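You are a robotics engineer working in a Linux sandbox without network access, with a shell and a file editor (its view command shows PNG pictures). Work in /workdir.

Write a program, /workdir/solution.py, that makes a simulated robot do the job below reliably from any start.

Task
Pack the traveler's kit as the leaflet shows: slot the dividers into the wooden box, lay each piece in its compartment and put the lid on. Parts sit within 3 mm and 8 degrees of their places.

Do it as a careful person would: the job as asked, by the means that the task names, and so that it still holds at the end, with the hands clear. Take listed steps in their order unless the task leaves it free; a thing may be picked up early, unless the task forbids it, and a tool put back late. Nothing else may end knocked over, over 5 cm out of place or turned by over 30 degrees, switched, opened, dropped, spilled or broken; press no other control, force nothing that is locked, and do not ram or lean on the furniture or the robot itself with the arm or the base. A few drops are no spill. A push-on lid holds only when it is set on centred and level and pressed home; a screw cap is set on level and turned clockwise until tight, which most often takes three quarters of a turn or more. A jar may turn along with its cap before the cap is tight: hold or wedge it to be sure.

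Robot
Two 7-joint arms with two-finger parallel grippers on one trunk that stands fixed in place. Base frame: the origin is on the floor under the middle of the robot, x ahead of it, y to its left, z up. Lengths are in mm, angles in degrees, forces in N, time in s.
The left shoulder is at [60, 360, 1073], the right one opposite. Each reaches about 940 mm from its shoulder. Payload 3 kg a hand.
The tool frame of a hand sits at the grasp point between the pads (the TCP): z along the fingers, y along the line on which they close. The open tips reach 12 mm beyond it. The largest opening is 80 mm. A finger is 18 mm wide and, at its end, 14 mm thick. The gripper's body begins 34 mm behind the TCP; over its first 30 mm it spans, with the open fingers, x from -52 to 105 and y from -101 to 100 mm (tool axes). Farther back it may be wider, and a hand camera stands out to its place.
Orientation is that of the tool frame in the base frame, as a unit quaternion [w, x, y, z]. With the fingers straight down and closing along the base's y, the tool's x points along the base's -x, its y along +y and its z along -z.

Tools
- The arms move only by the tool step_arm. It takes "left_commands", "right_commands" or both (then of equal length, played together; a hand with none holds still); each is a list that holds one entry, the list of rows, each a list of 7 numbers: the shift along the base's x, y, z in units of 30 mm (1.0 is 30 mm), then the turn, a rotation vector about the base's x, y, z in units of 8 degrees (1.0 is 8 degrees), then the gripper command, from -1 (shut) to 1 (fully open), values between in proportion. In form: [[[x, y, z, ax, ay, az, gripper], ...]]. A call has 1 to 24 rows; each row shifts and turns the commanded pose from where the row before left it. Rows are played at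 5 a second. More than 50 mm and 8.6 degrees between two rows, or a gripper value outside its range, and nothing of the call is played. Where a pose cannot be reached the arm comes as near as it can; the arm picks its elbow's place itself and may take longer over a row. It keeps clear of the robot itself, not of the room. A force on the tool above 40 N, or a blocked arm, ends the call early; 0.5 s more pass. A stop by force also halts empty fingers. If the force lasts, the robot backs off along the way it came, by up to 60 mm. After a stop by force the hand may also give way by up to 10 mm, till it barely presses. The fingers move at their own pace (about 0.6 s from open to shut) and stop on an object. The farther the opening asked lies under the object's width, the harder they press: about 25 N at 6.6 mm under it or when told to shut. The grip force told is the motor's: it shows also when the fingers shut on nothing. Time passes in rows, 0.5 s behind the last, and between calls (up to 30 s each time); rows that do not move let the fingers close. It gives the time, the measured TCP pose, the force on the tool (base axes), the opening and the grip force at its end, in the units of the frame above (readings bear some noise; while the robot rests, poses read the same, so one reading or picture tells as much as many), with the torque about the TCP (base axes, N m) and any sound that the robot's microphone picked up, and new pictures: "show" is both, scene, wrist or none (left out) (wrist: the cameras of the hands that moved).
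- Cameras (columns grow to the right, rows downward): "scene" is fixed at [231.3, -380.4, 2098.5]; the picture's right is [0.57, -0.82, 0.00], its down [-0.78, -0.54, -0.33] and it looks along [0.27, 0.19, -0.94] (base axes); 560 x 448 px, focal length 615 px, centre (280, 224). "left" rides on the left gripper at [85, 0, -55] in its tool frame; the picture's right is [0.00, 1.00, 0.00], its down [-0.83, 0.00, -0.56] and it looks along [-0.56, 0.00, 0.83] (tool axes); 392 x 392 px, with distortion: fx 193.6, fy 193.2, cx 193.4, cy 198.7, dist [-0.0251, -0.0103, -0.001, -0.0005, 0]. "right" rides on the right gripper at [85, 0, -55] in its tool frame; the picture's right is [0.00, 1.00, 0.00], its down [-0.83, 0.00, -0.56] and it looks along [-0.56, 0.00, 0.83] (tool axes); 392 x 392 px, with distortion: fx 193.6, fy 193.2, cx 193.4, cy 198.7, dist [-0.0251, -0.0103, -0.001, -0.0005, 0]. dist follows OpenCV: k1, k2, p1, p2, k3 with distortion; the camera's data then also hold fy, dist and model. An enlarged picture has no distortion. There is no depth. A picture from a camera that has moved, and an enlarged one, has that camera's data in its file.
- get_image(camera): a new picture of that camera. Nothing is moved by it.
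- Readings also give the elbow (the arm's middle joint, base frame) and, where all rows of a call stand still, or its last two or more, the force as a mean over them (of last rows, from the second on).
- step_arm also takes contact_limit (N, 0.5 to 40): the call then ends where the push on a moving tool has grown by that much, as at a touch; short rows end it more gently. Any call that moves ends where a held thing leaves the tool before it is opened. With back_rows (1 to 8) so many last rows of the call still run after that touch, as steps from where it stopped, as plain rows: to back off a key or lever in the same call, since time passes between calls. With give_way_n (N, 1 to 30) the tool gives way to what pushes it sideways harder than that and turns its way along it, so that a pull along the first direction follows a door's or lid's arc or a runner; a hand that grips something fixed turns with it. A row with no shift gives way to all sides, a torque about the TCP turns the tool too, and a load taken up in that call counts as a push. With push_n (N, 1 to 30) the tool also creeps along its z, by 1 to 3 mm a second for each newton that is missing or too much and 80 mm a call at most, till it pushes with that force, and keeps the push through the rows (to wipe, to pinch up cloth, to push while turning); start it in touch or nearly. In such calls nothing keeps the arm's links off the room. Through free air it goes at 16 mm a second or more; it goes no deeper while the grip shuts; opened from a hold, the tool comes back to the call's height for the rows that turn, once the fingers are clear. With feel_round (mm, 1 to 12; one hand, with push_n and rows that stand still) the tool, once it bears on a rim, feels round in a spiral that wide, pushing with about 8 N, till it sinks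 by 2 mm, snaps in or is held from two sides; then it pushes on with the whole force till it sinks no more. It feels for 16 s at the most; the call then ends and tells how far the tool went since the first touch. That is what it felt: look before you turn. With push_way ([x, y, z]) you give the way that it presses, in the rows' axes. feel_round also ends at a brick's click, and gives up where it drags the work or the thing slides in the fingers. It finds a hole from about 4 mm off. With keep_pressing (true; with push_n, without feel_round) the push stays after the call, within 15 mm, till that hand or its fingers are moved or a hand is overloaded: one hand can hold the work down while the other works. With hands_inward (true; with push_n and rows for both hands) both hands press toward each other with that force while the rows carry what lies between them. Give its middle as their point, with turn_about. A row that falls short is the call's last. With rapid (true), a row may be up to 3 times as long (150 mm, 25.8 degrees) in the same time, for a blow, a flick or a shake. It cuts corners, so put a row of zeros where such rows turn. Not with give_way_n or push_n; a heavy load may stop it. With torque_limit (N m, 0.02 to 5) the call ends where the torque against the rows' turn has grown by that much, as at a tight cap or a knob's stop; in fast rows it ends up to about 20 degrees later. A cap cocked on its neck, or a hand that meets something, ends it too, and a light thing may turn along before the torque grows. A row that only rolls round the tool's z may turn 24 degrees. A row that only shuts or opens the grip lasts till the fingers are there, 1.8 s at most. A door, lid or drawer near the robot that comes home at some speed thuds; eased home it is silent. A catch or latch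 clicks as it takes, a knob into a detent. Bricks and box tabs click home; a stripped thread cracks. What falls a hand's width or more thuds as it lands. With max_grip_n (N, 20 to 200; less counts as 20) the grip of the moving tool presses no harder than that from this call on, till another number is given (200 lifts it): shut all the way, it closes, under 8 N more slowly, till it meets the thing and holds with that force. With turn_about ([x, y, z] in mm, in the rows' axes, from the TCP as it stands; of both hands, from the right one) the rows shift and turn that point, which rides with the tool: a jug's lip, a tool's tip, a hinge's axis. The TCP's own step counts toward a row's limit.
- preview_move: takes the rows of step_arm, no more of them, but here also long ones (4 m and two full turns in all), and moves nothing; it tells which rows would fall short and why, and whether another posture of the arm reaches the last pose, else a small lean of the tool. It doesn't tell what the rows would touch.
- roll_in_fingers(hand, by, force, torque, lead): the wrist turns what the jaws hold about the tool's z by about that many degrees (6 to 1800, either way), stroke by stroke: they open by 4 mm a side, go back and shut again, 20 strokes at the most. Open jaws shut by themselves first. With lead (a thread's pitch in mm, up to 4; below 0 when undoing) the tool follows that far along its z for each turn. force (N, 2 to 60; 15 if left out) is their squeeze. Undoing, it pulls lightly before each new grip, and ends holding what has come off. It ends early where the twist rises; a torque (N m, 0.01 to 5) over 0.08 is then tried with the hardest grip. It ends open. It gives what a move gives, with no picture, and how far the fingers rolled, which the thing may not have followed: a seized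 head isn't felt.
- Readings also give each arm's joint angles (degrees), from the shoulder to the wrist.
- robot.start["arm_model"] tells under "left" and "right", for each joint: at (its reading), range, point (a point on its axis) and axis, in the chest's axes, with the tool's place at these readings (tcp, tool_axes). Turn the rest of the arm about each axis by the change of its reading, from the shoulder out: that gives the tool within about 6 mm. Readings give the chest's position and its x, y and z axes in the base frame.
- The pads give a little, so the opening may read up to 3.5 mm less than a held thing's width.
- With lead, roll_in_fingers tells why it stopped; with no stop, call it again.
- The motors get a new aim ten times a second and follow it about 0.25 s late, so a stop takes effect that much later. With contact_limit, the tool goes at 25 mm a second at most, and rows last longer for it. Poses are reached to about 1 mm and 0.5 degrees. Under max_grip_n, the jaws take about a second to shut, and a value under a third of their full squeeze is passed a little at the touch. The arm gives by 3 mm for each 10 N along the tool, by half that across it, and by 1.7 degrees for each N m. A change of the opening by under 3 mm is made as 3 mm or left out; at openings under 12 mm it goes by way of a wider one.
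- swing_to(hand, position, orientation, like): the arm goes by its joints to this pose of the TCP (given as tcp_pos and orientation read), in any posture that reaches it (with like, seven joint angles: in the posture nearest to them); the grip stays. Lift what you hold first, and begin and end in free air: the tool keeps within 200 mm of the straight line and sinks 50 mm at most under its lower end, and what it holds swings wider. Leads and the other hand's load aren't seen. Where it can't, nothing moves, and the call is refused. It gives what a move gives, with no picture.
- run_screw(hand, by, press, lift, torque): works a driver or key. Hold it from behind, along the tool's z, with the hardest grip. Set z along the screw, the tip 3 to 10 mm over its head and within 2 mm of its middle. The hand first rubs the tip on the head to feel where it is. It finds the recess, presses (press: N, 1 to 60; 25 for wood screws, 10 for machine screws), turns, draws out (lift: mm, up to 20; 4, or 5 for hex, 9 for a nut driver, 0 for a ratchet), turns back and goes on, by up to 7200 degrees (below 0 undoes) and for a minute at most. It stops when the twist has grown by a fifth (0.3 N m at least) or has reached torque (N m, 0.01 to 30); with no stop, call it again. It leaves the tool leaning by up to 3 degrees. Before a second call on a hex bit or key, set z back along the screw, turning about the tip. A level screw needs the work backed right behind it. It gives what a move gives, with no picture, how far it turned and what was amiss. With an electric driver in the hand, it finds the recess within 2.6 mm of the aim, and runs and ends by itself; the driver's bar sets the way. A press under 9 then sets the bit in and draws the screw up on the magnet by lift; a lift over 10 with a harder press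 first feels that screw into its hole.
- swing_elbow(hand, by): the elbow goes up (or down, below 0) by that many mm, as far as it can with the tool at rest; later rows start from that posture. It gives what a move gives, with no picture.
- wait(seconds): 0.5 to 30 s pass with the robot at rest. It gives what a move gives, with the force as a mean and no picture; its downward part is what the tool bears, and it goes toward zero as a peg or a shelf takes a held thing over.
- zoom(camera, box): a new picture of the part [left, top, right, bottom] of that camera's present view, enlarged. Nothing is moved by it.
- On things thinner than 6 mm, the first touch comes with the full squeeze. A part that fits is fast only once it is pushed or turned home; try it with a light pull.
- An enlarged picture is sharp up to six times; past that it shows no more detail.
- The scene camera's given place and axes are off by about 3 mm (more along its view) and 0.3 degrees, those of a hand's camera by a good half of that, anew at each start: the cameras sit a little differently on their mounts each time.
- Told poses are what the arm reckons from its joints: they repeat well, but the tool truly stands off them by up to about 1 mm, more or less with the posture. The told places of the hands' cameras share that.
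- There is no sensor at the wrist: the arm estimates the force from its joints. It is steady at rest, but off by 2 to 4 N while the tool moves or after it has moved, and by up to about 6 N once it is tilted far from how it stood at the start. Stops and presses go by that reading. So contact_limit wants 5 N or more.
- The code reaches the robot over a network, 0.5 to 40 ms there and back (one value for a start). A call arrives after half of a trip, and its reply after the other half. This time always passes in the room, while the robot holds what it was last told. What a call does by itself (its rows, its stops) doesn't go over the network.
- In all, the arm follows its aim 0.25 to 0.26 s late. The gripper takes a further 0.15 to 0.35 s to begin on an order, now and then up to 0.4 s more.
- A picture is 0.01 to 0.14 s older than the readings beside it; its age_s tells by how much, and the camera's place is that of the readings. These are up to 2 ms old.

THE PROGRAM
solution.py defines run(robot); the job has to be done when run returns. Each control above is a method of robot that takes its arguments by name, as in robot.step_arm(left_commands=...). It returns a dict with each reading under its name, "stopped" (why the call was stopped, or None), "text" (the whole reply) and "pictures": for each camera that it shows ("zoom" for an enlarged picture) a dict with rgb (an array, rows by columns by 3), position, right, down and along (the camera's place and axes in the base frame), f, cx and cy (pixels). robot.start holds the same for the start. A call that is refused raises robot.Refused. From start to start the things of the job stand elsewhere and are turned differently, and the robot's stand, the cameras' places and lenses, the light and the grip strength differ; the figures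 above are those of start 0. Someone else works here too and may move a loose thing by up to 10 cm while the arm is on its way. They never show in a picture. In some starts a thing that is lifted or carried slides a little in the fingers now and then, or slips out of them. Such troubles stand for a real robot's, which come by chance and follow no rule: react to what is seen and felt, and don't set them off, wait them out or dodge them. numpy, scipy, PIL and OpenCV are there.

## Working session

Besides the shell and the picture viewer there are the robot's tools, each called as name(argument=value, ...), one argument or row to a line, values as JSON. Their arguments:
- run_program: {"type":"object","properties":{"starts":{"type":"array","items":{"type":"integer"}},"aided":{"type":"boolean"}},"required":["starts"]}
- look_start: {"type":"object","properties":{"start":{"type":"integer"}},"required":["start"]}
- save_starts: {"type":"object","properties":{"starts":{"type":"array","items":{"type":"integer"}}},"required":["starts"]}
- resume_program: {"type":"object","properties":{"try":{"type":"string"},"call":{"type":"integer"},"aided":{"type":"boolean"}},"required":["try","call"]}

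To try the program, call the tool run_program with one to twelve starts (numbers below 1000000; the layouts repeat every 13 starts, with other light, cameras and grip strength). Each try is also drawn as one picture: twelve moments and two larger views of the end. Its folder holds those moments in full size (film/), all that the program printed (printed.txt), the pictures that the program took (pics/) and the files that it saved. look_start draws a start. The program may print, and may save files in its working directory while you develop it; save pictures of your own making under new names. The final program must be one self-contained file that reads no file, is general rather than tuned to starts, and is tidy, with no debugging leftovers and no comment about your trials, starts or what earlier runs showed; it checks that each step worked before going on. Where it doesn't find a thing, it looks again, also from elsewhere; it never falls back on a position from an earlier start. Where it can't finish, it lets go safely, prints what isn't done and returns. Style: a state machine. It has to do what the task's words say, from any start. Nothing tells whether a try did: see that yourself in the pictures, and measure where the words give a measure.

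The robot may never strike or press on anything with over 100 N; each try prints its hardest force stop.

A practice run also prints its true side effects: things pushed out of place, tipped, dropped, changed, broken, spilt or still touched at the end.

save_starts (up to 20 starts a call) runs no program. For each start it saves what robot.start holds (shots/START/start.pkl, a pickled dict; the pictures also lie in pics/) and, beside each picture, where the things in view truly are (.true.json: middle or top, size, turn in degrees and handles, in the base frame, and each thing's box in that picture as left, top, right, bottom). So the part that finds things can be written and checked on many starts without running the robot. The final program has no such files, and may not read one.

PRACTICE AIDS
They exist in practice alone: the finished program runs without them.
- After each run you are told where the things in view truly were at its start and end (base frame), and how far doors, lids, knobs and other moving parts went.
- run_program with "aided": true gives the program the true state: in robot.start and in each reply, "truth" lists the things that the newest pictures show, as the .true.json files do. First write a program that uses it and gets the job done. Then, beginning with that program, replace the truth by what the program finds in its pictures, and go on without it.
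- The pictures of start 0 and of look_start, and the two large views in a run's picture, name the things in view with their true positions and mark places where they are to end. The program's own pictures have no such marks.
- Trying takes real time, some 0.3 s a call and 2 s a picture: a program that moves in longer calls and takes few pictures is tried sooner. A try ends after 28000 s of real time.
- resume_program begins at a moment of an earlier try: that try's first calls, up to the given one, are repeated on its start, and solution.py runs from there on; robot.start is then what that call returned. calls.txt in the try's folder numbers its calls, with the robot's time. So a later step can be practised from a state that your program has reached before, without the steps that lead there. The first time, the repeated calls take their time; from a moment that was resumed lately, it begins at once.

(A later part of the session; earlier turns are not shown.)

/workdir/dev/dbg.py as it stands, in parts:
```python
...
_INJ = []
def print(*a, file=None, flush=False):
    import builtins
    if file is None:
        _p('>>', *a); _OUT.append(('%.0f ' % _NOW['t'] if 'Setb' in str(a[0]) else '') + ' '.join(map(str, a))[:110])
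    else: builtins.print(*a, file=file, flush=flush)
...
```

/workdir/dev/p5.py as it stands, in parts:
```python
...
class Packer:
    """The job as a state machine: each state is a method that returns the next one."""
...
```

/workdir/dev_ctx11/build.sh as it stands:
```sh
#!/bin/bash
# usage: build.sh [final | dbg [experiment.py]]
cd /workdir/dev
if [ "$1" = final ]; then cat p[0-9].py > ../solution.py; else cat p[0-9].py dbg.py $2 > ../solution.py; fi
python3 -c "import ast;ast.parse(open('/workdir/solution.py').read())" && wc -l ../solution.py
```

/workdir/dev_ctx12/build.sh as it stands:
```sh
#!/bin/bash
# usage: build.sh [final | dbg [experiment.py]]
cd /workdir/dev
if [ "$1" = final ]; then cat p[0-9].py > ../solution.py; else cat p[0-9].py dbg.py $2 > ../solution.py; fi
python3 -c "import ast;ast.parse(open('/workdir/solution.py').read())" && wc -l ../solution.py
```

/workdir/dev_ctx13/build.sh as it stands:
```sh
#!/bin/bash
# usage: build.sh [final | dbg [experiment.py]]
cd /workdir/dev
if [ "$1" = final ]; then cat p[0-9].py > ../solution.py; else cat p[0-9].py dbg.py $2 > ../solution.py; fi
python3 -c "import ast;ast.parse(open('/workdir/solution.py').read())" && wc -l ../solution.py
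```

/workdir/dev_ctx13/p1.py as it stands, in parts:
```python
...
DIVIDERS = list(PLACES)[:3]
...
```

run_program(
  starts=[213,144,304,305,306,307],
  aided=true,
)

```text
start 213: the program ran to its end; ended at 869 s after 736 calls; force stops 0; side effects: none; picture: runs/062_start213/film.png
truly, at the start (base frame, mm): keepsake box middle [750.0, -150.0, 760.0], turned -93.0 degrees; long divider middle [688.0, 114.0, 755.0], turned -78.0 degrees; short divider middle [621.0, 100.0, 755.0], turned -78.0 degrees; short divider middle [654.0, 107.0, 755.0], turned -78.0 degrees; bee seal tin middle [882.0, -303.0, 748.0], turned -91.0 degrees; tree seal tin middle [715.0, -486.0, 748.0], turned -117.0 degrees; teal washi tape middle [647.0, -407.0, 747.0], turned -81.0 degrees; postage stamp box middle [867.0, -479.0, 748.0], turned 154.0 degrees; pink ticket bundle middle [629.0, -330.0, 748.0], turned 179.0 degrees; manila tag bundle middle [741.0, -406.0, 747.0], turned 152.0 degrees; red washi tape middle [727.0, -328.0, 747.0], turned 53.0 degrees; little brass key middle [593.0, -64.0, 753.0], turned -63.0 degrees; keepsake box lid middle [820.0, 151.0, 756.0], turned -90.0 degrees; divider rest middle [654.0, 107.0, 746.0], turned -78.0 degrees; key rest middle [591.0, -63.0, 745.0], turned -63.0 degrees; teal box left front ear middle [607.0, 387.0, 741.0], turned to -0.0 degrees (shut 90.0, open 0.0)
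truly, at the end (base frame, mm): keepsake box middle [753.0, -152.0, 760.0], turned -92.0 degrees; long divider middle [753.0, -152.0, 756.0], turned -92.0 degrees; short divider middle [752.0, -176.0, 756.0], turned 178.0 degrees; short divider middle [755.0, -107.0, 756.0], turned 178.0 degrees; bee seal tin middle [791.0, -76.0, 753.0], turned -92.0 degrees; postage stamp box middle [719.0, -141.0, 753.0], turned -92.0 degrees; red washi tape middle [788.0, -143.0, 767.0], turned -38.0 degrees; little brass key middle [717.0, -222.0, 762.0], turned -92.0 degrees; keepsake box lid middle [754.0, -153.0, 790.0], turned -92.0 degrees; teal box left front ear middle [607.0, 387.0, 741.0], turned to -0.0 degrees (shut 90.0, open 0.0); teal box left side middle [606.0, 489.0, 741.0], turned to 0.0 degrees (shut 90.0, open 0.0); teal box left back ear middle [607.0, 590.0, 741.0], turned to 0.0 degrees (shut 90.0, open 0.0); key rest middle [591.0, -63.0, 745.0], turned -63.0 degrees; teal box front wall middle [735.0, 387.0, 741.0], turned to -0.0 degrees (shut 90.0, open 0.0); teal box middle [735.0, 489.0, 741.0], turned 0.0 degrees; teal box wall top middle [735.0, 357.0, 741.0], turned to -0.0 degrees (shut 90.0, open 0.0)
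truly, parts that move: teal box left front ear turns from 90 (shut) to 0 (open) degrees: -0 at the start, -0 to -0 on the way, -0 at the end; teal box left side turns from 90 (shut) to 0 (open) degrees: 0 at the start, 0 to 0 on the way, 0 at the end; teal box left back ear turns from 90 (shut) to 0 (open) degrees: 0 at the start, 0 to 0 on the way, 0 at the end; teal box inner wall turns from 90 (shut) to 0 (open) degrees: -0 at the start, -0 to -0 on the way, -0 at the end; teal box wall top turns from 90 (shut) to 0 (open) degrees: -0 at the start, -0 to -0 on the way, -0 at the end; teal box front wall turns from 90 (shut) to 0 (open) degrees: -0 at the start, -0 to -0 on the way, -0 at the end
262 Setback: the bee tin has moved in the fingers.
315 Setback: the bee tin has moved in the fingers.
624 Setback: the held thing slipped out of the fingers.
pics 156 cpu 32

start 144: the program ran to its end; ended at 903 s after 725 calls; force stops 0; side effects: none; picture: runs/062_start144/film.png
truly, at the start (base frame, mm): keepsake box middle [795.0, -131.0, 760.0], turned -92.0 degrees; long divider middle [671.0, 136.0, 755.0], turned -79.0 degrees; short divider middle [605.0, 123.0, 755.0], turned -79.0 degrees; short divider middle [638.0, 130.0, 755.0], turned -79.0 degrees; bee seal tin middle [896.0, -335.0, 748.0], turned 111.0 degrees; tree seal tin middle [833.0, -459.0, 748.0], turned 161.0 degrees; teal washi tape middle [913.0, -122.0, 747.0], turned 162.0 degrees; postage stamp box middle [613.0, -37.0, 748.0], turned -133.0 degrees; pink ticket bundle middle [627.0, -424.0, 748.0], turned 36.0 degrees; manila tag bundle middle [781.0, -364.0, 747.0], turned -44.0 degrees; red washi tape middle [600.0, -257.0, 747.0], turned -128.0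 degrees; little brass key middle [671.0, -240.0, 753.0], turned -73.0 degrees; keepsake box lid middle [824.0, 148.0, 756.0], turned -105.0 degrees; divider rest middle [638.0, 130.0, 746.0], turned -79.0 degrees; teal box left front ear middle [607.0, 387.0, 741.0], turned to -0.0 degrees (shut 90.0, open 0.0); teal box inner wall middle [735.0, 327.0, 741.0], turned to -0.0 degrees (shut 90.0, open 0.0)
truly, at the end (base frame, mm): keepsake box middle [704.0, -64.0, 760.0], turned -38.0 degrees; long divider middle [704.0, -64.0, 756.0], turned -38.0 degrees; short divider middle [723.0, -79.0, 756.0], turned -128.0 degrees; short divider middle [669.0, -37.0, 756.0], turned -129.0 degrees; bee seal tin middle [665.0, 12.0, 753.0], turned -39.0 degrees; teal washi tape middle [719.0, -31.0, 752.0], turned 124.0 degrees; postage stamp box middle [675.0, -84.0, 753.0], turned -38.0 degrees; little brass key middle [737.0, -134.0, 762.0], turned -39.0 degrees; keepsake box lid middle [705.0, -64.0, 790.0], turned -39.0 degrees; key rest middle [670.0, -239.0, 745.0], turned -73.0 degrees; teal box left front ear middle [607.0, 387.0, 741.0], turned to -0.0 degrees (shut 90.0, open 0.0); teal box left side middle [606.0, 489.0, 741.0], turned to 0.0 degrees (shut 90.0, open 0.0); teal box left back ear middle [607.0, 590.0, 741.0], turned to 0.0 degrees (shut 90.0, open 0.0); teal box front wall middle [735.0, 387.0, 741.0], turned to -0.0 degrees (shut 90.0, open 0.0); teal box middle [735.0, 489.0, 741.0], turned 0.0 degrees; teal box wall top middle [735.0, 357.0, 741.0], turned to -0.0 degrees (shut 90.0, open 0.0)
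truly, parts that move: teal box left front ear turns from 90 (shut) to 0 (open) degrees: -0 at the start, -0 to -0 on the way, -0 at the end; teal box inner wall turns from 90 (shut) to 0 (open) degrees: -0 at the start, -0 to -0 on the way, -0 at the end; teal box left side turns from 90 (shut) to 0 (open) degrees: 0 at the start, 0 to 0 on the way, 0 at the end; teal box wall top turns from 90 (shut) to 0 (open) degrees: -0 at the start, -0 to -0 on the way, -0 at the end; teal box left back ear turns from 90 (shut) to 0 (open) degrees: 0 at the start, 0 to 0 on the way, 0 at the end; teal box front wall turns from 90 (shut) to 0 (open) degrees: -0 at the start, -0 to -0 on the way, -0 at the end
346 Setback: the tree tin has moved in the fingers.
354 Setback: the held thing slipped out of the fingers.
452 tree [ 2.1 -0.2] 0
pics 148 cpu 41

start 304: the program ran to its end; ended at 743 s after 627 calls; force stops 0; side effects: none; picture: runs/062_start304/film.png
truly, at the start (base frame, mm): keepsake box middle [750.0, -150.0, 760.0], turned -93.0 degrees; long divider middle [688.0, 114.0, 755.0], turned -78.0 degrees; short divider middle [621.0, 100.0, 755.0], turned -78.0 degrees; short divider middle [654.0, 107.0, 755.0], turned -78.0 degrees; bee seal tin middle [882.0, -303.0, 748.0], turned -91.0 degrees; tree seal tin middle [715.0, -486.0, 748.0], turned -117.0 degrees; teal washi tape middle [647.0, -407.0, 747.0], turned -81.0 degrees; postage stamp box middle [867.0, -479.0, 748.0], turned 154.0 degrees; pink ticket bundle middle [629.0, -330.0, 748.0], turned 179.0 degrees; manila tag bundle middle [741.0, -406.0, 747.0], turned 152.0 degrees; red washi tape middle [727.0, -328.0, 747.0], turned 53.0 degrees; little brass key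 middle [593.0, -64.0, 753.0], turned -63.0 degrees; keepsake box lid middle [820.0, 151.0, 756.0], turned -90.0 degrees; divider rest middle [654.0, 107.0, 746.0], turned -78.0 degrees; key rest middle [591.0, -63.0, 745.0], turned -63.0 degrees; teal box left front ear middle [607.0, 387.0, 741.0], turned to -0.0 degrees (shut 90.0, open 0.0)
truly, at the end (base frame, mm): keepsake box middle [754.0, -150.0, 760.0], turned -93.0 degrees; long divider middle [753.0, -150.0, 756.0], turned -93.0 degrees; short divider middle [752.0, -174.0, 756.0], turned 177.0 degrees; short divider middle [756.0, -106.0, 756.0], turned 177.0 degrees; bee seal tin middle [791.0, -73.0, 753.0], turned -92.0 degrees; postage stamp box middle [720.0, -138.0, 753.0], turned -93.0 degrees; pink ticket bundle middle [785.0, -221.0, 753.0], turned -93.0 degrees; manila tag bundle middle [716.0, -218.0, 752.0], turned -93.0 degrees; red washi tape middle [788.0, -142.0, 767.0], turned 111.0 degrees; little brass key middle [717.0, -218.0, 762.0], turned -93.0 degrees; keepsake box lid middle [754.0, -150.0, 790.0], turned -93.0 degrees; teal box left front ear middle [607.0, 387.0, 741.0], turned to -0.0 degrees (shut 90.0, open 0.0); teal box left side middle [606.0, 489.0, 741.0], turned to 0.0 degrees (shut 90.0, open 0.0); teal box left back ear middle [607.0, 590.0, 741.0], turned to 0.0 degrees (shut 90.0, open 0.0); key rest middle [591.0, -63.0, 745.0], turned -63.0 degrees; teal box front wall middle [735.0, 387.0, 741.0], turned to -0.0 degrees (shut 90.0, open 0.0)
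truly, parts that move: teal box left front ear turns from 90 (shut) to 0 (open) degrees: -0 at the start, -0 to -0 on the way, -0 at the end; teal box left side turns from 90 (shut) to 0 (open) degrees: 0 at the start, 0 to 0 on the way, 0 at the end; teal box left back ear turns from 90 (shut) to 0 (open) degrees: 0 at the start, 0 to 0 on the way, 0 at the end; teal box inner wall turns from 90 (shut) to 0 (open) degrees: -0 at the start, -0 to -0 on the way, -0 at the end; teal box wall top turns from 90 (shut) to 0 (open) degrees: -0 at the start, -0 to -0 on the way, -0 at the end; teal box front wall turns from 90 (shut) to 0 (open) degrees: -0 at the start, -0 to -0 on the way, -0 at the end

pics 134 cpu 28

start 305: the program ran to its end; ended at 839 s after 674 calls; force stops 0; side effects: none; picture: runs/062_start305/film.png
truly, at the start (base frame, mm): keepsake box middle [779.0, -116.0, 760.0], turned -89.0 degrees; long divider middle [649.0, 148.0, 755.0], turned -95.0 degrees; short divider middle [581.0, 153.0, 755.0], turned -95.0 degrees; short divider middle [615.0, 150.0, 755.0], turned -95.0 degrees; bee seal tin middle [877.0, -448.0, 748.0], turned -18.0 degrees; tree seal tin middle [652.0, -458.0, 748.0], turned 31.0 degrees; teal washi tape middle [839.0, -312.0, 747.0], turned 142.0 degrees; postage stamp box middle [589.0, -70.0, 748.0], turned 90.0 degrees; pink ticket bundle middle [564.0, -194.0, 748.0], turned -109.0 degrees; manila tag bundle middle [763.0, -392.0, 747.0], turned 30.0 degrees; red washi tape middle [911.0, -113.0, 747.0], turned 125.0 degrees; little brass key middle [643.0, -159.0, 753.0], turned -80.0 degrees; keepsake box lid middle [805.0, 152.0, 756.0], turned -77.0 degrees; divider rest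 middle [615.0, 150.0, 746.0], turned -95.0 degrees; teal box inner wall middle [735.0, 327.0, 741.0], turned to -0.0 degrees (shut 90.0, open 0.0); teal box left front ear middle [607.0, 387.0, 741.0], turned to -0.0 degrees (shut 90.0, open 0.0)
truly, at the end (base frame, mm): keepsake box middle [755.0, -155.0, 760.0], turned -100.0 degrees; long divider middle [754.0, -155.0, 756.0], turned -100.0 degrees; short divider middle [751.0, -178.0, 756.0], turned 170.0 degrees; short divider middle [762.0, -111.0, 756.0], turned 170.0 degrees; teal washi tape middle [790.0, -150.0, 752.0], turned -168.0 degrees; postage stamp box middle [722.0, -139.0, 753.0], turned -100.0 degrees; pink ticket bundle middle [777.0, -228.0, 753.0], turned -100.0 degrees; red washi tape middle [789.0, -150.0, 767.0], turned -176.0 degrees; little brass key middle [710.0, -218.0, 762.0], turned -100.0 degrees; keepsake box lid middle [755.0, -155.0, 790.0], turned -100.0 degrees; teal box left front ear middle [607.0, 387.0, 741.0], turned to -0.0 degrees (shut 90.0, open 0.0); teal box left side middle [606.0, 489.0, 741.0], turned to 0.0 degrees (shut 90.0, open 0.0); key rest middle [641.0, -158.0, 745.0], turned -80.0 degrees; teal box left back ear middle [607.0, 590.0, 741.0], turned to 0.0 degrees (shut 90.0, open 0.0); teal box front wall middle [735.0, 387.0, 741.0], turned to -0.0 degrees (shut 90.0, open 0.0); teal box middle [735.0, 489.0, 741.0], turned 0.0 degrees
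truly, parts that move: teal box inner wall turns from 90 (shut) to 0 (open) degrees: -0 at the start, -0 to -0 on the way, -0 at the end; teal box left front ear turns from 90 (shut) to 0 (open) degrees: -0 at the start, -0 to -0 on the way, -0 at the end; teal box left side turns from 90 (shut) to 0 (open) degrees: 0 at the start, 0 to 0 on the way, 0 at the end; teal box left back ear turns from 90 (shut) to 0 (open) degrees: 0 at the start, 0 to 0 on the way, 0 at the end; teal box wall top turns from 90 (shut) to 0 (open) degrees: -0 at the start, -0 to -0 on the way, -0 at the end; teal box front wall turns from 90 (shut) to 0 (open) degrees: -0 at the start, -0 to -0 on the way, -0 at the end

pics 134 cpu 38

start 306: the program ran to its end; ended at 786 s after 651 calls; force stops 0; side effects: none; picture: runs/062_start306/film.png
truly, at the start (base frame, mm): keepsake box middle [782.0, -127.0, 760.0], turned -89.0 degrees; long divider middle [643.0, 134.0, 755.0], turned -95.0 degrees; short divider middle [575.0, 140.0, 755.0], turned -95.0 degrees; short divider middle [609.0, 137.0, 755.0], turned -95.0 degrees; bee seal tin middle [587.0, -448.0, 748.0], turned 6.0 degrees; tree seal tin middle [695.0, -289.0, 748.0], turned 170.0 degrees; teal washi tape middle [873.0, -305.0, 747.0], turned 47.0 degrees; postage stamp box middle [664.0, -152.0, 748.0], turned 18.0 degrees; pink ticket bundle middle [615.0, -364.0, 748.0], turned 23.0 degrees; manila tag bundle middle [720.0, -385.0, 747.0], turned -167.0 degrees; red washi tape middle [933.0, -458.0, 747.0], turned -34.0 degrees; little brass key middle [598.0, -66.0, 753.0], turned -65.0 degrees; keepsake box lid middle [792.0, 138.0, 756.0], turned -83.0 degrees; divider rest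 middle [609.0, 137.0, 746.0], turned -95.0 degrees; key rest middle [597.0, -65.0, 745.0], turned -65.0 degrees; teal box inner wall middle [735.0, 327.0, 741.0], turned to -0.0 degrees (shut 90.0, open 0.0)
truly, at the end (base frame, mm): keepsake box middle [767.0, -126.0, 760.0], turned -73.0 degrees; long divider middle [766.0, -126.0, 756.0], turned -73.0 degrees; short divider middle [753.0, -84.0, 756.0], turned -163.0 degrees; short divider middle [774.0, -149.0, 756.0], turned -163.0 degrees; tree seal tin middle [711.0, -61.0, 753.0], turned -74.0 degrees; teal washi tape middle [797.0, -107.0, 752.0], turned -26.0 degrees; postage stamp box middle [731.0, -126.0, 753.0], turned -72.0 degrees; pink ticket bundle middle [819.0, -183.0, 753.0], turned -73.0 degrees; manila tag bundle middle [754.0, -201.0, 752.0], turned -73.0 degrees; red washi tape middle [797.0, -107.0, 767.0], turned -107.0 degrees; little brass key middle [755.0, -203.0, 762.0], turned -73.0 degrees; keepsake box lid middle [767.0, -127.0, 790.0], turned -73.0 degrees; teal box left front ear middle [607.0, 387.0, 741.0], turned to -0.0 degrees (shut 90.0, open 0.0); teal box left side middle [606.0, 489.0, 741.0], turned to 0.0 degrees (shut 90.0, open 0.0); teal box left back ear middle [607.0, 590.0, 741.0], turned to 0.0 degrees (shut 90.0, open 0.0); key rest middle [597.0, -65.0, 745.0], turned -65.0 degrees
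truly, parts that move: teal box inner wall turns from 90 (shut) to 0 (open) degrees: -0 at the start, -0 to -0 on the way, -0 at the end; teal box left front ear turns from 90 (shut) to 0 (open) degrees: -0 at the start, -0 to -0 on the way, -0 at the end; teal box left side turns from 90 (shut) to 0 (open) degrees: 0 at the start, 0 to 0 on the way, 0 at the end; teal box left back ear turns from 90 (shut) to 0 (open) degrees: 0 at the start, 0 to 0 on the way, 0 at the end; teal box wall top turns from 90 (shut) to 0 (open) degrees: -0 at the start, -0 to -0 on the way, -0 at the end

pics 136 cpu 29

start 307: the program ran to its end; ended at 807 s after 661 calls; force stops 0; side effects: none; picture: runs/062_start307/film.png
truly, at the start (base frame, mm): keepsake box middle [813.0, -147.0, 760.0], turned -80.0 degrees; long divider middle [665.0, 130.0, 755.0], turned -90.0 degrees; short divider middle [597.0, 129.0, 755.0], turned -90.0 degrees; short divider middle [631.0, 129.0, 755.0], turned -90.0 degrees; bee seal tin middle [715.0, -478.0, 748.0], turned -172.0 degrees; tree seal tin middle [795.0, -369.0, 748.0], turned 5.0 degrees; teal washi tape middle [791.0, -434.0, 747.0], turned -143.0 degrees; postage stamp box middle [655.0, -57.0, 748.0], turned 104.0 degrees; pink ticket bundle middle [605.0, -291.0, 748.0], turned -173.0 degrees; manila tag bundle middle [930.0, -338.0, 747.0], turned 133.0 degrees; red washi tape middle [855.0, -444.0, 747.0], turned 23.0 degrees; little brass key middle [618.0, -169.0, 753.0], turned -98.0 degrees; keepsake box lid middle [805.0, 127.0, 756.0], turned -94.0 degrees; divider rest middle [631.0, 129.0, 746.0], turned -90.0 degrees; teal box left front ear middle [607.0, 387.0, 741.0], turned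 to -0.0 degrees (shut 90.0, open 0.0); key rest middle [617.0, -168.0, 745.0], turned -98.0 degrees
truly, at the end (base frame, mm): keepsake box middle [765.0, -137.0, 760.0], turned -84.0 degrees; long divider middle [765.0, -137.0, 756.0], turned -84.0 degrees; short divider middle [767.0, -160.0, 756.0], turned -174.0 degrees; short divider middle [760.0, -92.0, 756.0], turned -174.0 degrees; tree seal tin middle [722.0, -61.0, 753.0], turned -84.0 degrees; teal washi tape middle [798.0, -122.0, 752.0], turned 132.0 degrees; postage stamp box middle [730.0, -131.0, 753.0], turned -84.0 degrees; pink ticket bundle middle [806.0, -202.0, 753.0], turned -85.0 degrees; manila tag bundle middle [738.0, -209.0, 752.0], turned -84.0 degrees; red washi tape middle [798.0, -122.0, 767.0], turned -61.0 degrees; little brass key middle [739.0, -209.0, 762.0], turned -85.0 degrees; keepsake box lid middle [766.0, -137.0, 790.0], turned -84.0 degrees; key rest middle [617.0, -168.0, 745.0], turned -98.0 degrees; teal box left front ear middle [607.0, 387.0, 741.0], turned to -0.0 degrees (shut 90.0, open 0.0); teal box left side middle [606.0, 489.0, 741.0], turned to 0.0 degrees (shut 90.0, open 0.0); teal box left back ear middle [607.0, 590.0, 741.0], turned to 0.0 degrees (shut 90.0, open 0.0)
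truly, parts that move: teal box left front ear turns from 90 (shut) to 0 (open) degrees: -0 at the start, -0 to -0 on the way, -0 at the end; teal box left side turns from 90 (shut) to 0 (open) degrees: 0 at the start, 0 to 0 on the way, 0 at the end; teal box left back ear turns from 90 (shut) to 0 (open) degrees: 0 at the start, 0 to 0 on the way, 0 at the end; teal box inner wall turns from 90 (shut) to 0 (open) degrees: -0 at the start, -0 to -0 on the way, -0 at the end; teal box wall top turns from 90 (shut) to 0 (open) degrees: -0 at the start, -0 to -0 on the way, -0 at the end
262 Setback: the fingers found no bee tin.
pics 138 cpu 31
```

```bash
cd /workdir && cat dev/dbg.py | sed -n 1,140p; cat > dev/inj3.py <<'EOF'
MOST_SETBACKS = 8
_run0 = _run
def experiment(robot):
    rng = np.random.default_rng(int(abs(robot.start['left_tcp_pos'][0]) * 10 + abs(robot.start['right_tcp_pos'][1]) * 1000))
    for n in DIVIDERS: _INJ.append([n, 'slot', int(rng.integers(4, 18))])
    print(str([i[2] for i in _INJ]))
    ch = Packer.choose
    def choose(s):
        if not s.unchecked and s.todo[0] == 'bee tin': print('dividers done'); s.todo = []; return s.finish
        return ch(s)
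    Packer.choose = choose
    _run0(robot)
EOF
dev/build.sh dbg inj3.py
```

```text
# ======== development logging ========
import pickle, traceback, time as _time
_LOG = {'pics': [], 'fits': []}
_NOW = {'truth': None, 't': 0}
_f = open('log.txt', 'w')
def _p(*a):
    print('%6.1f' % _NOW['t'], *a, file=_f, flush=True)
_TN = {'box':'keepsake box','lid':'keepsake box lid','divider rest':'divider rest','key rest':'key rest','long divider':'long divider','first short divider':'short divider','second short divider':'short divider','bee tin':'bee seal tin','tree tin':'tree seal tin','teal tape':'teal washi tape','stamp box':'postage stamp box','pink tickets':'pink ticket bundle','manila tags':'manila tag bundle','red tape':'red washi tape','key':'little brass key'}
_OUT = []
_INJ = []
def print(*a, file=None, flush=False):
    import builtins
    if file is None:
        _p('>>', *a); _OUT.append(('%.0f ' % _NOW['t'] if 'Setb' in str(a[0]) else '') + ' '.join(map(str, a))[:110])
    else: builtins.print(*a, file=file, flush=flush)
class _Spy:
    def __init__(s, r): s.r = r; s.start = r.start; s.Refused = r.Refused; s.n = 0
    def __getattr__(s, k):
        def call(**kw):
            P = _NOW.get('P')
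            if k == 'step_arm' and P is not None and P.held is not None and _INJ and P.name == _INJ[0][0] and _NOW['state'] == _INJ[0][1]:
                _INJ[0][2] -= len(kw[P.arm.hand + '_commands'][0])
                if _INJ[0][2] <= 0:
                    h = P.arm.hand + '_commands'; rows = kw[h][0]; rows = rows[:max(len(rows) + _INJ[0][2], 1)]
                    _p('INJECT', _INJ.pop(0)); w = P.arm.width
                    s.r.step_arm(**{h: [rows + [[0] * 6 + [(w + 9) / 40 - 1]] * 3]})
                    rep = s.r.step_arm(**{h: [[[0] * 6 + [-1]] * 3]}); s.n += 2
                    rep['stopped'] = 'the held thing left the tool'; _NOW['t'] = rep['t']
                    return rep
            try: rep = getattr(s.r, k)(**kw); s.n += 1
            except s.Refused as e: _p('REFUSED', k, e); raise
            _NOW['t'] = rep.get('t', _NOW['t'])
            if rep.get('truth'): _NOW['truth'] = rep['truth']
            if k not in ('zoom', 'preview_move', 'wait'):
                h = kw.get('hand') or ('left' if 'left_commands' in kw else 'right')
                rows = kw.get(h + '_commands', [[]])[0]
                w, x, y, z = rep[h + '_orientation']; R = Rotation.from_quat([x, y, z, w]).as_matrix()
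                _p(f"#{s.n} {k[:5]} {h[0]} n{len(rows)}", rep[h + '_tcp_pos'], 'yaw %.1f lean %.1f' % (np.degrees(np.arctan2(-R[0, 1], R[1, 1])), lean_of(R)), 'w', rep[h + '_width'], 'F', rep[h + '_ft_force'], 'q', np.round([*rep[h + '_joint angles'], rep[h + '_elbow'][1]]).astype(int).tolist(), {a: b for a, b in kw.items() if 'commands' not in a and a not in ('hand', 'position', 'orientation', 'like')} or '', rep['stopped'] or ('SHORT ' + rep['text'].split('as the arm can')[1][:90] if 'out of reach' in rep['text'] else ''), [l for l in rep['text'].split('\n') if 'sound' in l or 'heard' in l] or '')
            return rep
        return call
_vi = View.__init__
def _vinit(s, picture, tool, opening, mount, cast):
    _vi(s, picture, tool, opening, mount, cast); s.id = len(_LOG['pics'])
    d = {k: v for k, v in picture.items() if k != 'rgb'}
    d.update(png=cv2.imencode('.png', picture['rgb'])[1], tcp=tool[:3, 3].copy(), R=tool[:3, :3].copy(), w=opening, truth=_NOW['truth'], t=_NOW['t'], cast=cast)
    _LOG['pics'].append(d)
View.__init__ = _vinit
_fit = fit
_QUIET = [0]
def _tr(name, pose, views):
    c = apply(pose, (0, 0, KINDS[name].size[2] / 2))
    L = [t for t in (_LOG['pics'][views[-1].id]['truth'] or []) if t['name'] == _TN.get(name) and 'size' in t]
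    if not L: return ''
    t = min(L, key=lambda t: np.linalg.norm(c - t['centre']))
    return 'err %s %.1f tilt %s' % (np.round(c - t['centre'], 1), wrap(yaw_of(pose) - t['yaw']), t['tilt'])
def _rec(kind, views, name, pose, out, q, a, k):
    _LOG['fits'].append(dict(kind=kind, name=name, views=[v.id for v in views], mount=views[0].mount.copy(), init=pose, out=out, q=q, a=a, k=k))
    d = inverse(pose) @ out
    _p(f"  {kind}{len(_LOG['fits'])-1} {name} v{[v.id for v in views]} q{q:.2f}", np.round(out[:3, 3], 1), '%.1f/%.1f' % (yaw_of(out), lean_of(out)), 'moved', np.round(d[:3, 3], 1), '%.1f' % yaw_of(d), _tr(name, out, views))
def fit(views, name, pose, *a, **k):
    out, q = _fit(views, name, pose, *a, **k)
    if not _QUIET[0]: _rec('fit', views, name, pose, out, q, a, k)
    return out, q
_fh = fit_held
def fit_held(views, name, tool, held, *a, **k):
    out, q = _fh(views, name, tool, held, *a, **k)
    _rec('held', views, name, tool @ held, tool @ out, q, a, k)
    _LOG['fits'][-1].update(tool=tool, held=held)
    d = out @ inverse(held); _p('     slip xyz', np.round(d[:3, 3], 1), 'pitch %.1f' % rotation_vector(d[:3, :3])[1])
    return out, q
_identify = identify
def identify(views, name, pose, *a, **k):
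    _QUIET[0] += 1
    try: out, q = _identify(views, name, pose, *a, **k)
    finally: _QUIET[0] -= 1
    _rec('ident', views, name, pose, out, q, a, k)
    return out, q
_fd = Packer.find_dividers
def _find(s, *a, **k):
    _QUIET[0] += 1
    try: r = _fd(s, *a, **k)
    finally: _QUIET[0] -= 1
    _p('  dividers', {n[:5]: np.round([*p[:2, 3], yaw_of(p)]).tolist() for n, p in r.items()}); return r
Packer.find_dividers = _find
_rum = rummage
def rummage(views, name, start, *a):
    _QUIET[0] += 1
    try: tries = _rum(views, name, start, *a)
    finally: _QUIET[0] -= 1
    _LOG.setdefault('rum', []).append(dict(name=name, views=[v.id for v in views], mount=views[0].mount.copy(), start=start, poses=dict(_NOW['P'].world.poses), ground=a[0].astype(np.float16), screens=a[1]))
    for flat in (0, 1):
        others = {n: p for n, p in _NOW['P'].world.poses.items() if n != name}
        some = [(p, q - accounted_for(views, name, p, others)) for p, q in tries if lies_flat(p) == flat]
        if some: out, q = best_of(some, views, name, a[1]); _rec('rummage', views, name, start, out, q, (), {})
    return tries
_es = end_sign
def end_sign(views, name, pose, *a):
    v = _es(views, name, pose, *a); _p('  sign', name, round(v, 3)); return v
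_sm = seal_moved
def seal_moved(*a):
    v = _sm(*a); _p('  seal moved', v); return v
_cal = calibrate
def calibrate(views, name, pose):
    r = _cal(views, name, pose); _p('  cal', np.round(r[1][:3, 3], 2), np.round(rotation_vector(r[1][:3, :3]), 2), round(r[2], 2), _tr(name, r[0], views)); return r
def _wrap_state(n):
    f = getattr(Packer, n)
    def g(s):
        _p('STATE', n, s.name or ''); _NOW['P'] = s; _NOW['state'] = n
        try: return f(s)
        except Setback as e: _p('SETBACK', e); raise
    g.__name__ = n; setattr(Packer, n, g)
_src = [n for n in Packer.__dict__ if callable(Packer.__dict__[n]) and Packer.__dict__[n].__code__.co_argcount == 1 and not (Packer.__dict__[n].__code__.co_flags & 12) and n not in ('park','glance','packed','follow_piece','follow_divider','place_of_held','hover','set_down','line_up','box_stands','grasp','above_slots') and not n.startswith('_')]
for _n in _src: _wrap_state(_n)
MOST_SETBACKS = 10
_mp = Packer.pinpoint
def _mp2(s, name, place):
    pose, q = _mp(s, name, place)
    if _NOW['state'] == 'verify':
        off = inverse(place) @ pose
        if q < SEEN - 0.1: print(name[:6], 'unseen')
        else:
            _p('  off', name, off[:3, 3].round(1), '%.1f lean %.1f' % (yaw_of(off), lean_of(off)))
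            if name in PIECES and (np.hypot(*off[:2, 3]) > 1.95 or abs(yaw_of(off)) > 5.2): print('%.0f' % _NOW['t'], name[:4], off[:2, 3].round(1), round(yaw_of(off)))
    return pose, q
Packer.pinpoint = _mp2
_run = run
def run(robot):
    import builtins
    t0 = _time.process_time()
    try: (globals().get('experiment') or _run)(_Spy(robot))
    except Exception:
        _p(traceback.format_exc()); _OUT.append(traceback.format_exc()[-300:])
    finally:
        pickle.dump(_LOG, open('log.pkl', 'wb'))
        builtins.print('\n'.join(_OUT)[-1200:]); builtins.print('pics', len(_LOG['pics']), 'cpu %.0f' % (_time.process_time() - t0))
2450 ../solution.py
```

run_program(
  starts=[213,308,309,310,311,312],
  aided=true,
)

```text
start 213: the program ran to its end; ended at 951 s after 661 calls; force stops 0; side effects: none; picture: runs/063_start213/film.png
truly, at the start (base frame, mm): keepsake box middle [750.0, -150.0, 760.0], turned -93.0 degrees; long divider middle [688.0, 114.0, 755.0], turned -78.0 degrees; short divider middle [621.0, 100.0, 755.0], turned -78.0 degrees; short divider middle [654.0, 107.0, 755.0], turned -78.0 degrees; bee seal tin middle [882.0, -303.0, 748.0], turned -91.0 degrees; tree seal tin middle [715.0, -486.0, 748.0], turned -117.0 degrees; teal washi tape middle [647.0, -407.0, 747.0], turned -81.0 degrees; postage stamp box middle [867.0, -479.0, 748.0], turned 154.0 degrees; pink ticket bundle middle [629.0, -330.0, 748.0], turned 179.0 degrees; manila tag bundle middle [741.0, -406.0, 747.0], turned 152.0 degrees; red washi tape middle [727.0, -328.0, 747.0], turned 53.0 degrees; little brass key middle [593.0, -64.0, 753.0], turned -63.0 degrees; keepsake box lid middle [820.0, 151.0, 756.0], turned -90.0 degrees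; divider rest middle [654.0, 107.0, 746.0], turned -78.0 degrees; key rest middle [591.0, -63.0, 745.0], turned -63.0 degrees; teal box left front ear middle [607.0, 387.0, 741.0], turned to -0.0 degrees (shut 90.0, open 0.0)
truly, at the end (base frame, mm): keepsake box middle [750.0, -153.0, 760.0], turned -93.0 degrees; long divider middle [750.0, -153.0, 756.0], turned -93.0 degrees; short divider middle [737.0, -88.0, 765.0], turned -134.0 degrees; short divider middle [753.0, -107.0, 772.0], turned 177.0 degrees; bee seal tin middle [882.0, -303.0, 748.0], turned -91.0 degrees; tree seal tin middle [715.0, -486.0, 748.0], turned -117.0 degrees; teal washi tape middle [647.0, -407.0, 747.0], turned -81.0 degrees; postage stamp box middle [867.0, -479.0, 748.0], turned 154.0 degrees; pink ticket bundle middle [629.0, -330.0, 748.0], turned 179.0 degrees; manila tag bundle middle [741.0, -406.0, 747.0], turned 152.0 degrees; red washi tape middle [727.0, -328.0, 747.0], turned 53.0 degrees; little brass key middle [593.0, -64.0, 753.0], turned -63.0 degrees; keepsake box lid middle [820.0, 151.0, 756.0], turned -90.0 degrees; teal box left front ear middle [607.0, 387.0, 741.0], turned to -0.0 degrees (shut 90.0, open 0.0); teal box left side middle [606.0, 489.0, 741.0], turned to 0.0 degrees (shut 90.0, open 0.0); teal box left back ear middle [607.0, 590.0, 741.0], turned to 0.0 degrees (shut 90.0, open 0.0)
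truly, parts that move: teal box left front ear turns from 90 (shut) to 0 (open) degrees: -0 at the start, -0 to -0 on the way, -0 at the end; teal box left side turns from 90 (shut) to 0 (open) degrees: 0 at the start, 0 to 0 on the way, 0 at the end; teal box left back ear turns from 90 (shut) to 0 (open) degrees: 0 at the start, 0 to 0 on the way, 0 at the end; teal box inner wall turns from 90 (shut) to 0 (open) degrees: -0 at the start, -0 to -0 on the way, -0 at the end
[5, 12, 14]
90 Setback: the held thing slipped out of the fingers.
241 Setback: the held thing slipped out of the fingers.
609 Setback: no way to the first short divider was found.
720 Setback: the first short divider is wedged in the box.
829 Setback: the fingers found no first short divider.
Not done: first short divider, second short divider, bee tin, tree tin, teal tape, stamp box, pink tickets, ma
pics 147 cpu 241

start 308: the program ran to its end; ended at 849 s after 696 calls; force stops 0; side effects: none; picture: runs/063_start308/film.png
truly, at the start (base frame, mm): keepsake box middle [778.0, -140.0, 760.0], turned 78.0 degrees; long divider middle [670.0, 150.0, 755.0], turned -97.0 degrees; short divider middle [602.0, 159.0, 755.0], turned -97.0 degrees; short divider middle [636.0, 155.0, 755.0], turned -97.0 degrees; bee seal tin middle [915.0, -200.0, 748.0], turned 169.0 degrees; tree seal tin middle [600.0, -487.0, 748.0], turned 44.0 degrees; teal washi tape middle [673.0, -336.0, 747.0], turned -7.0 degrees; postage stamp box middle [802.0, -320.0, 748.0], turned 177.0 degrees; pink ticket bundle middle [592.0, -380.0, 748.0], turned 179.0 degrees; manila tag bundle middle [900.0, -484.0, 747.0], turned -163.0 degrees; red washi tape middle [711.0, -440.0, 747.0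], turned 116.0 degrees; little brass key middle [587.0, -82.0, 753.0], turned -78.0 degrees; keepsake box lid middle [805.0, 138.0, 756.0], turned -91.0 degrees; divider rest middle [636.0, 155.0, 746.0], turned -97.0 degrees; teal box inner wall middle [735.0, 327.0, 741.0], turned to -0.0 degrees (shut 90.0, open 0.0); key rest middle [586.0, -81.0, 745.0], turned -78.0 degrees
truly, at the end (base frame, mm): keepsake box middle [760.0, -138.0, 760.0], turned 98.0 degrees; long divider middle [747.0, -147.0, 774.0], turned 115.0 degrees; short divider middle [602.0, 159.0, 755.0], turned -97.0 degrees; short divider middle [636.0, 155.0, 755.0], turned -97.0 degrees; bee seal tin middle [915.0, -200.0, 748.0], turned 169.0 degrees; tree seal tin middle [600.0, -487.0, 748.0], turned 44.0 degrees; teal washi tape middle [673.0, -336.0, 747.0], turned -7.0 degrees; postage stamp box middle [802.0, -320.0, 748.0], turned 177.0 degrees; pink ticket bundle middle [592.0, -380.0, 748.0], turned 179.0 degrees; manila tag bundle middle [900.0, -484.0, 747.0], turned -163.0 degrees; red washi tape middle [711.0, -440.0, 747.0], turned 116.0 degrees; little brass key middle [587.0, -82.0, 753.0], turned -78.0 degrees; keepsake box lid middle [805.0, 138.0, 756.0], turned -91.0 degrees; teal box left front ear middle [607.0, 387.0, 741.0], turned to -0.0 degrees (shut 90.0, open 0.0); teal box left side middle [606.0, 489.0, 741.0], turned to 0.0 degrees (shut 90.0, open 0.0); teal box left back ear middle [607.0, 590.0, 741.0], turned to 0.0 degrees (shut 90.0, open 0.0)
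truly, parts that move: teal box inner wall turns from 90 (shut) to 0 (open) degrees: -0 at the start, -0 to -0 on the way, -0 at the end; teal box left front ear turns from 90 (shut) to 0 (open) degrees: -0 at the start, -0 to -0 on the way, -0 at the end; teal box left side turns from 90 (shut) to 0 (open) degrees: 0 at the start, 0 to 0 on the way, 0 at the end; teal box left back ear turns from 90 (shut) to 0 (open) degrees: 0 at the start, 0 to 0 on the way, 0 at the end
[6, 11, 16]
122 Setback: the held thing slipped out of the fingers.
233 Setback: the long divider is not where it was.
Not done: long divider, first short divider, second short divider, bee tin, tree tin, teal tape, stamp box, pi
pics 155 cpu 112

start 309: the program ran to its end; ended at 650 s after 448 calls; force stops 0; side effects: none; picture: runs/063_start309/film.png
truly, at the start (base frame, mm): keepsake box middle [822.0, -175.0, 760.0], turned -94.0 degrees; long divider middle [681.0, 100.0, 755.0], turned -98.0 degrees; short divider middle [613.0, 109.0, 755.0], turned -98.0 degrees; short divider middle [647.0, 104.0, 755.0], turned -98.0 degrees; bee seal tin middle [896.0, -469.0, 748.0], turned 110.0 degrees; tree seal tin middle [586.0, -432.0, 748.0], turned -15.0 degrees; teal washi tape middle [693.0, -348.0, 747.0], turned 130.0 degrees; postage stamp box middle [684.0, -201.0, 748.0], turned -83.0 degrees; pink ticket bundle middle [707.0, -427.0, 748.0], turned 46.0 degrees; manila tag bundle middle [858.0, -379.0, 747.0], turned 159.0 degrees; red washi tape middle [698.0, -513.0, 747.0], turned 148.0 degrees; little brass key middle [594.0, -101.0, 753.0], turned -77.0 degrees; keepsake box lid middle [826.0, 84.0, 756.0], turned -89.0 degrees; divider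 rest middle [647.0, 104.0, 746.0], turned -98.0 degrees; teal box inner wall middle [735.0, 277.0, 741.0], turned to -0.0 degrees (shut 90.0, open 0.0); teal box left front ear middle [607.0, 337.0, 741.0], turned to -0.0 degrees (shut 90.0, open 0.0)
truly, at the end (base frame, mm): keepsake box middle [694.0, -174.0, 760.0], turned -98.0 degrees; long divider middle [694.0, -174.0, 756.0], turned -98.0 degrees; short divider middle [691.0, -198.0, 756.0], turned 172.0 degrees; short divider middle [689.0, -128.0, 775.0], turned -8.0 degrees; bee seal tin middle [896.0, -469.0, 748.0], turned 110.0 degrees; tree seal tin middle [586.0, -432.0, 748.0], turned -15.0 degrees; teal washi tape middle [693.0, -348.0, 747.0], turned 130.0 degrees; postage stamp box middle [800.0, -450.0, 748.0], turned -104.0 degrees; pink ticket bundle middle [707.0, -427.0, 748.0], turned 46.0 degrees; manila tag bundle middle [858.0, -379.0, 747.0], turned 159.0 degrees; red washi tape middle [698.0, -513.0, 747.0], turned 148.0 degrees; little brass key middle [594.0, -101.0, 753.0], turned -77.0 degrees; keepsake box lid middle [826.0, 84.0, 756.0], turned -89.0 degrees; teal box left side middle [606.0, 439.0, 741.0], turned to 0.0 degrees (shut 90.0, open 0.0); teal box left front ear middle [607.0, 337.0, 741.0], turned to -0.0 degrees (shut 90.0, open 0.0); teal box left back ear middle [607.0, 540.0, 741.0], turned to 0.0 degrees (shut 90.0, open 0.0)
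truly, parts that move: teal box inner wall turns from 90 (shut) to 0 (open) degrees: -0 at the start, -0 to -0 on the way, -0 at the end; teal box left front ear turns from 90 (shut) to 0 (open) degrees: -0 at the start, -0 to -0 on the way, -0 at the end; teal box left side turns from 90 (shut) to 0 (open) degrees: 0 at the start, 0 to 0 on the way, 0 at the end; teal box left back ear turns from 90 (shut) to 0 (open) degrees: 0 at the start, 0 to 0 on the way, 0 at the end; teal box wall top turns from 90 (shut) to 0 (open) degrees: -0 at the start, -0 to -0 on the way, -0 at the end
[8, 16, 5]
153 Setback: the held thing slipped out of the fingers.
308 Setback: the held thing slipped out of the fingers.
538 Setback: the held thing slipped out of the fingers.
dividers done
pics 89 cpu 118

start 310: the program ran to its end; ended at 765 s after 511 calls; force stops 0; side effects: none; picture: runs/063_start310/film.png
truly, at the start (base frame, mm): keepsake box middle [800.0, -153.0, 760.0], turned 43.0 degrees; long divider middle [637.0, 121.0, 755.0], turned -89.0 degrees; short divider middle [569.0, 120.0, 755.0], turned -89.0 degrees; short divider middle [603.0, 120.0, 755.0], turned -89.0 degrees; bee seal tin middle [570.0, -193.0, 748.0], turned -122.0 degrees; tree seal tin middle [805.0, -473.0, 748.0], turned 10.0 degrees; teal washi tape middle [684.0, -462.0, 747.0], turned -25.0 degrees; postage stamp box middle [651.0, -357.0, 748.0], turned 68.0 degrees; pink ticket bundle middle [609.0, -70.0, 748.0], turned 13.0 degrees; manila tag bundle middle [883.0, -423.0, 747.0], turned 5.0 degrees; red washi tape middle [842.0, -347.0, 747.0], turned -36.0 degrees; little brass key middle [631.0, -161.0, 753.0], turned -90.0 degrees; keepsake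 box lid middle [810.0, 127.0, 756.0], turned -96.0 degrees; divider rest middle [603.0, 120.0, 746.0], turned -89.0 degrees; key rest middle [630.0, -160.0, 745.0], turned -90.0 degrees; teal box left front ear middle [607.0, 387.0, 741.0], turned to -0.0 degrees (shut 90.0, open 0.0)
truly, at the end (base frame, mm): keepsake box middle [756.0, -142.0, 760.0], turned 87.0 degrees; long divider middle [756.0, -143.0, 756.0], turned 87.0 degrees; short divider middle [757.0, -119.0, 756.0], turned 177.0 degrees; short divider middle [753.0, -188.0, 756.0], turned 177.0 degrees; bee seal tin middle [570.0, -193.0, 748.0], turned -122.0 degrees; tree seal tin middle [805.0, -473.0, 748.0], turned 10.0 degrees; teal washi tape middle [684.0, -462.0, 747.0], turned -25.0 degrees; postage stamp box middle [651.0, -357.0, 748.0], turned 68.0 degrees; pink ticket bundle middle [609.0, -70.0, 748.0], turned 13.0 degrees; manila tag bundle middle [883.0, -423.0, 747.0], turned 5.0 degrees; red washi tape middle [842.0, -347.0, 747.0], turned -36.0 degrees; little brass key middle [631.0, -161.0, 753.0], turned -90.0 degrees; keepsake box lid middle [810.0, 127.0, 756.0], turned -96.0 degrees; teal box left front ear middle [607.0, 387.0, 741.0], turned to -0.0 degrees (shut 90.0, open 0.0); teal box left side middle [606.0, 489.0, 741.0], turned to 0.0 degrees (shut 90.0, open 0.0); key rest middle [630.0, -160.0, 745.0], turned -90.0 degrees
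truly, parts that move: teal box left front ear turns from 90 (shut) to 0 (open) degrees: -0 at the start, -0 to -0 on the way, -0 at the end; teal box left side turns from 90 (shut) to 0 (open) degrees: 0 at the start, 0 to 0 on the way, 0 at the end; teal box left back ear turns from 90 (shut) to 0 (open) degrees: 0 at the start, 0 to 0 on the way, 0 at the end; teal box inner wall turns from 90 (shut) to 0 (open) degrees: -0 at the start, -0 to -0 on the way, -0 at the end; teal box wall top turns from 90 (shut) to 0 (open) degrees: -0 at the start, -0 to -0 on the way, -0 at the end
[6, 17, 8]
124 Setback: the held thing slipped out of the fingers.
287 Setback: the held thing slipped out of the fingers.
413 Setback: the held thing slipped out of the fingers.
506 Setback: the held thing slipped out of the fingers.
573 Setback: no way to the second short divider was found.
642 Setback: the fingers found no second short divider.
dividers done
pics 102 cpu 193

start 311: the program ran to its end; ended at 883 s after 710 calls; force stops 0; side effects: none; picture: runs/063_start311/film.png
truly, at the start (base frame, mm): keepsake box middle [775.0, -137.0, 760.0], turned -86.0 degrees; long divider middle [689.0, 146.0, 755.0], turned -77.0 degrees; short divider middle [623.0, 131.0, 755.0], turned -77.0 degrees; short divider middle [656.0, 139.0, 755.0], turned -77.0 degrees; bee seal tin middle [892.0, -321.0, 748.0], turned 44.0 degrees; tree seal tin middle [646.0, -256.0, 748.0], turned -50.0 degrees; teal washi tape middle [608.0, -353.0, 747.0], turned 137.0 degrees; postage stamp box middle [620.0, -162.0, 748.0], turned -90.0 degrees; pink ticket bundle middle [692.0, -425.0, 748.0], turned 68.0 degrees; manila tag bundle middle [794.0, -384.0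, 747.0], turned -18.0 degrees; red washi tape middle [908.0, -162.0, 747.0], turned -176.0 degrees; little brass key middle [610.0, -80.0, 753.0], turned -112.0 degrees; keepsake box lid middle [825.0, 146.0, 756.0], turned -87.0 degrees; divider rest middle [656.0, 139.0, 746.0], turned -77.0 degrees; teal box inner wall middle [735.0, 327.0, 741.0], turned to -0.0 degrees (shut 90.0, open 0.0); key rest middle [610.0, -79.0, 745.0], turned -112.0 degrees
truly, at the end (base frame, mm): keepsake box middle [746.0, -114.0, 760.0], turned -75.0 degrees; long divider middle [747.0, -113.0, 756.0], turned -75.0 degrees; short divider middle [613.0, 128.0, 753.0], turned -76.0 degrees; short divider middle [735.0, -70.0, 756.0], turned -154.0 degrees; bee seal tin middle [892.0, -321.0, 748.0], turned 44.0 degrees; tree seal tin middle [646.0, -256.0, 748.0], turned -50.0 degrees; teal washi tape middle [608.0, -353.0, 747.0], turned 137.0 degrees; postage stamp box middle [620.0, -162.0, 748.0], turned -90.0 degrees; pink ticket bundle middle [692.0, -425.0, 748.0], turned 68.0 degrees; manila tag bundle middle [794.0, -384.0, 747.0], turned -18.0 degrees; red washi tape middle [908.0, -162.0, 747.0], turned -176.0 degrees; little brass key middle [610.0, -80.0, 753.0], turned -112.0 degrees; keepsake box lid middle [825.0, 146.0, 756.0], turned -87.0 degrees; teal box left front ear middle [607.0, 387.0, 741.0], turned to -0.0 degrees (shut 90.0, open 0.0); teal box left side middle [606.0, 489.0, 741.0], turned to 0.0 degrees (shut 90.0, open 0.0); teal box left back ear middle [607.0, 590.0, 741.0], turned to 0.0 degrees (shut 90.0, open 0.0)
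truly, parts that move: teal box inner wall turns from 90 (shut) to 0 (open) degrees: -0 at the start, -0 to -0 on the way, -0 at the end; teal box left front ear turns from 90 (shut) to 0 (open) degrees: -0 at the start, -0 to -0 on the way, -0 at the end; teal box left side turns from 90 (shut) to 0 (open) degrees: 0 at the start, 0 to 0 on the way, 0 at the end; teal box left back ear turns from 90 (shut) to 0 (open) degrees: 0 at the start, 0 to 0 on the way, 0 at the end; teal box wall top turns from 90 (shut) to 0 (open) degrees: -0 at the start, -0 to -0 on the way, -0 at the end
[5, 16, 7]
114 Setback: the held thing slipped out of the fingers.
272 Setback: the held thing slipped out of the fingers.
Not done: first short divider, second short divider, bee tin, tree tin, teal tape, stamp box, pink tickets, ma
pics 154 cpu 100

start 312: the program ran to its end; ended at 916 s after 642 calls; force stops 0; side effects: none; picture: runs/063_start312/film.png
truly, at the start (base frame, mm): keepsake box middle [772.0, -143.0, 760.0], turned -89.0 degrees; long divider middle [668.0, 153.0, 755.0], turned -99.0 degrees; short divider middle [601.0, 164.0, 755.0], turned -99.0 degrees; short divider middle [634.0, 158.0, 755.0], turned -99.0 degrees; bee seal tin middle [771.0, -343.0, 748.0], turned 51.0 degrees; tree seal tin middle [694.0, -400.0, 748.0], turned 107.0 degrees; teal washi tape middle [836.0, -382.0, 747.0], turned -91.0 degrees; postage stamp box middle [629.0, -236.0, 748.0], turned -45.0 degrees; pink ticket bundle middle [592.0, -390.0, 748.0], turned 144.0 degrees; manila tag bundle middle [644.0, -482.0, 747.0], turned 40.0 degrees; red washi tape middle [806.0, -471.0, 747.0], turned -8.0 degrees; little brass key middle [615.0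, -28.0, 753.0], turned -84.0 degrees; keepsake box lid middle [825.0, 128.0, 756.0], turned -89.0 degrees; divider rest middle [634.0, 158.0, 746.0], turned -99.0 degrees; key rest middle [613.0, -27.0, 745.0], turned -84.0 degrees; teal box inner wall middle [735.0, 327.0, 741.0], turned to -0.0 degrees (shut 90.0, open 0.0)
truly, at the end (base frame, mm): keepsake box middle [744.0, -119.0, 760.0], turned -92.0 degrees; long divider middle [750.0, -161.0, 777.0], turned -84.0 degrees; short divider middle [749.0, -136.0, 783.0], turned -159.0 degrees; short divider middle [745.0, -117.0, 768.0], turned -161.0 degrees; bee seal tin middle [771.0, -343.0, 748.0], turned 51.0 degrees; tree seal tin middle [694.0, -400.0, 748.0], turned 107.0 degrees; teal washi tape middle [836.0, -382.0, 747.0], turned -91.0 degrees; postage stamp box middle [629.0, -236.0, 748.0], turned -45.0 degrees; pink ticket bundle middle [592.0, -390.0, 748.0], turned 144.0 degrees; manila tag bundle middle [644.0, -482.0, 747.0], turned 40.0 degrees; red washi tape middle [806.0, -471.0, 747.0], turned -8.0 degrees; little brass key middle [615.0, -28.0, 753.0], turned -84.0 degrees; keepsake box lid middle [825.0, 128.0, 756.0], turned -89.0 degrees; teal box left front ear middle [607.0, 387.0, 741.0], turned to -0.0 degrees (shut 90.0, open 0.0); teal box left side middle [606.0, 489.0, 741.0], turned to 0.0 degrees (shut 90.0, open 0.0); teal box left back ear middle [607.0, 590.0, 741.0], turned to 0.0 degrees (shut 90.0, open 0.0)
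truly, parts that move: teal box inner wall turns from 90 (shut) to 0 (open) degrees: -0 at the start, -0 to -0 on the way, -0 at the end; teal box left front ear turns from 90 (shut) to 0 (open) degrees: -0 at the start, -0 to -0 on the way, -0 at the end; teal box left side turns from 90 (shut) to 0 (open) degrees: 0 at the start, 0 to 0 on the way, 0 at the end; teal box left back ear turns from 90 (shut) to 0 (open) degrees: 0 at the start, 0 to 0 on the way, 0 at the end; teal box wall top turns from 90 (shut) to 0 (open) degrees: -0 at the start, -0 to -0 on the way, -0 at the end
[9, 15, 12]
115 Setback: the held thing slipped out of the fingers.
266 Setback: the held thing slipped out of the fingers.
342 Setback: the first short divider is wedged in the box.
480 Setback: the held thing slipped out of the fingers.
545 Setback: no way to the second short divider was found.
611 Setback: the fingers found no second short divider.
746 Setback: the box is not where it was.
843 Setback: the second short divider did not meet the box's wall.
876 Setback: the second short divider did not meet the box's wall.
Not done: second short divider, bee tin, tree tin, teal tape, stamp box, pink tickets, manila tags, red tape, 
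pics 130 cpu 195
```

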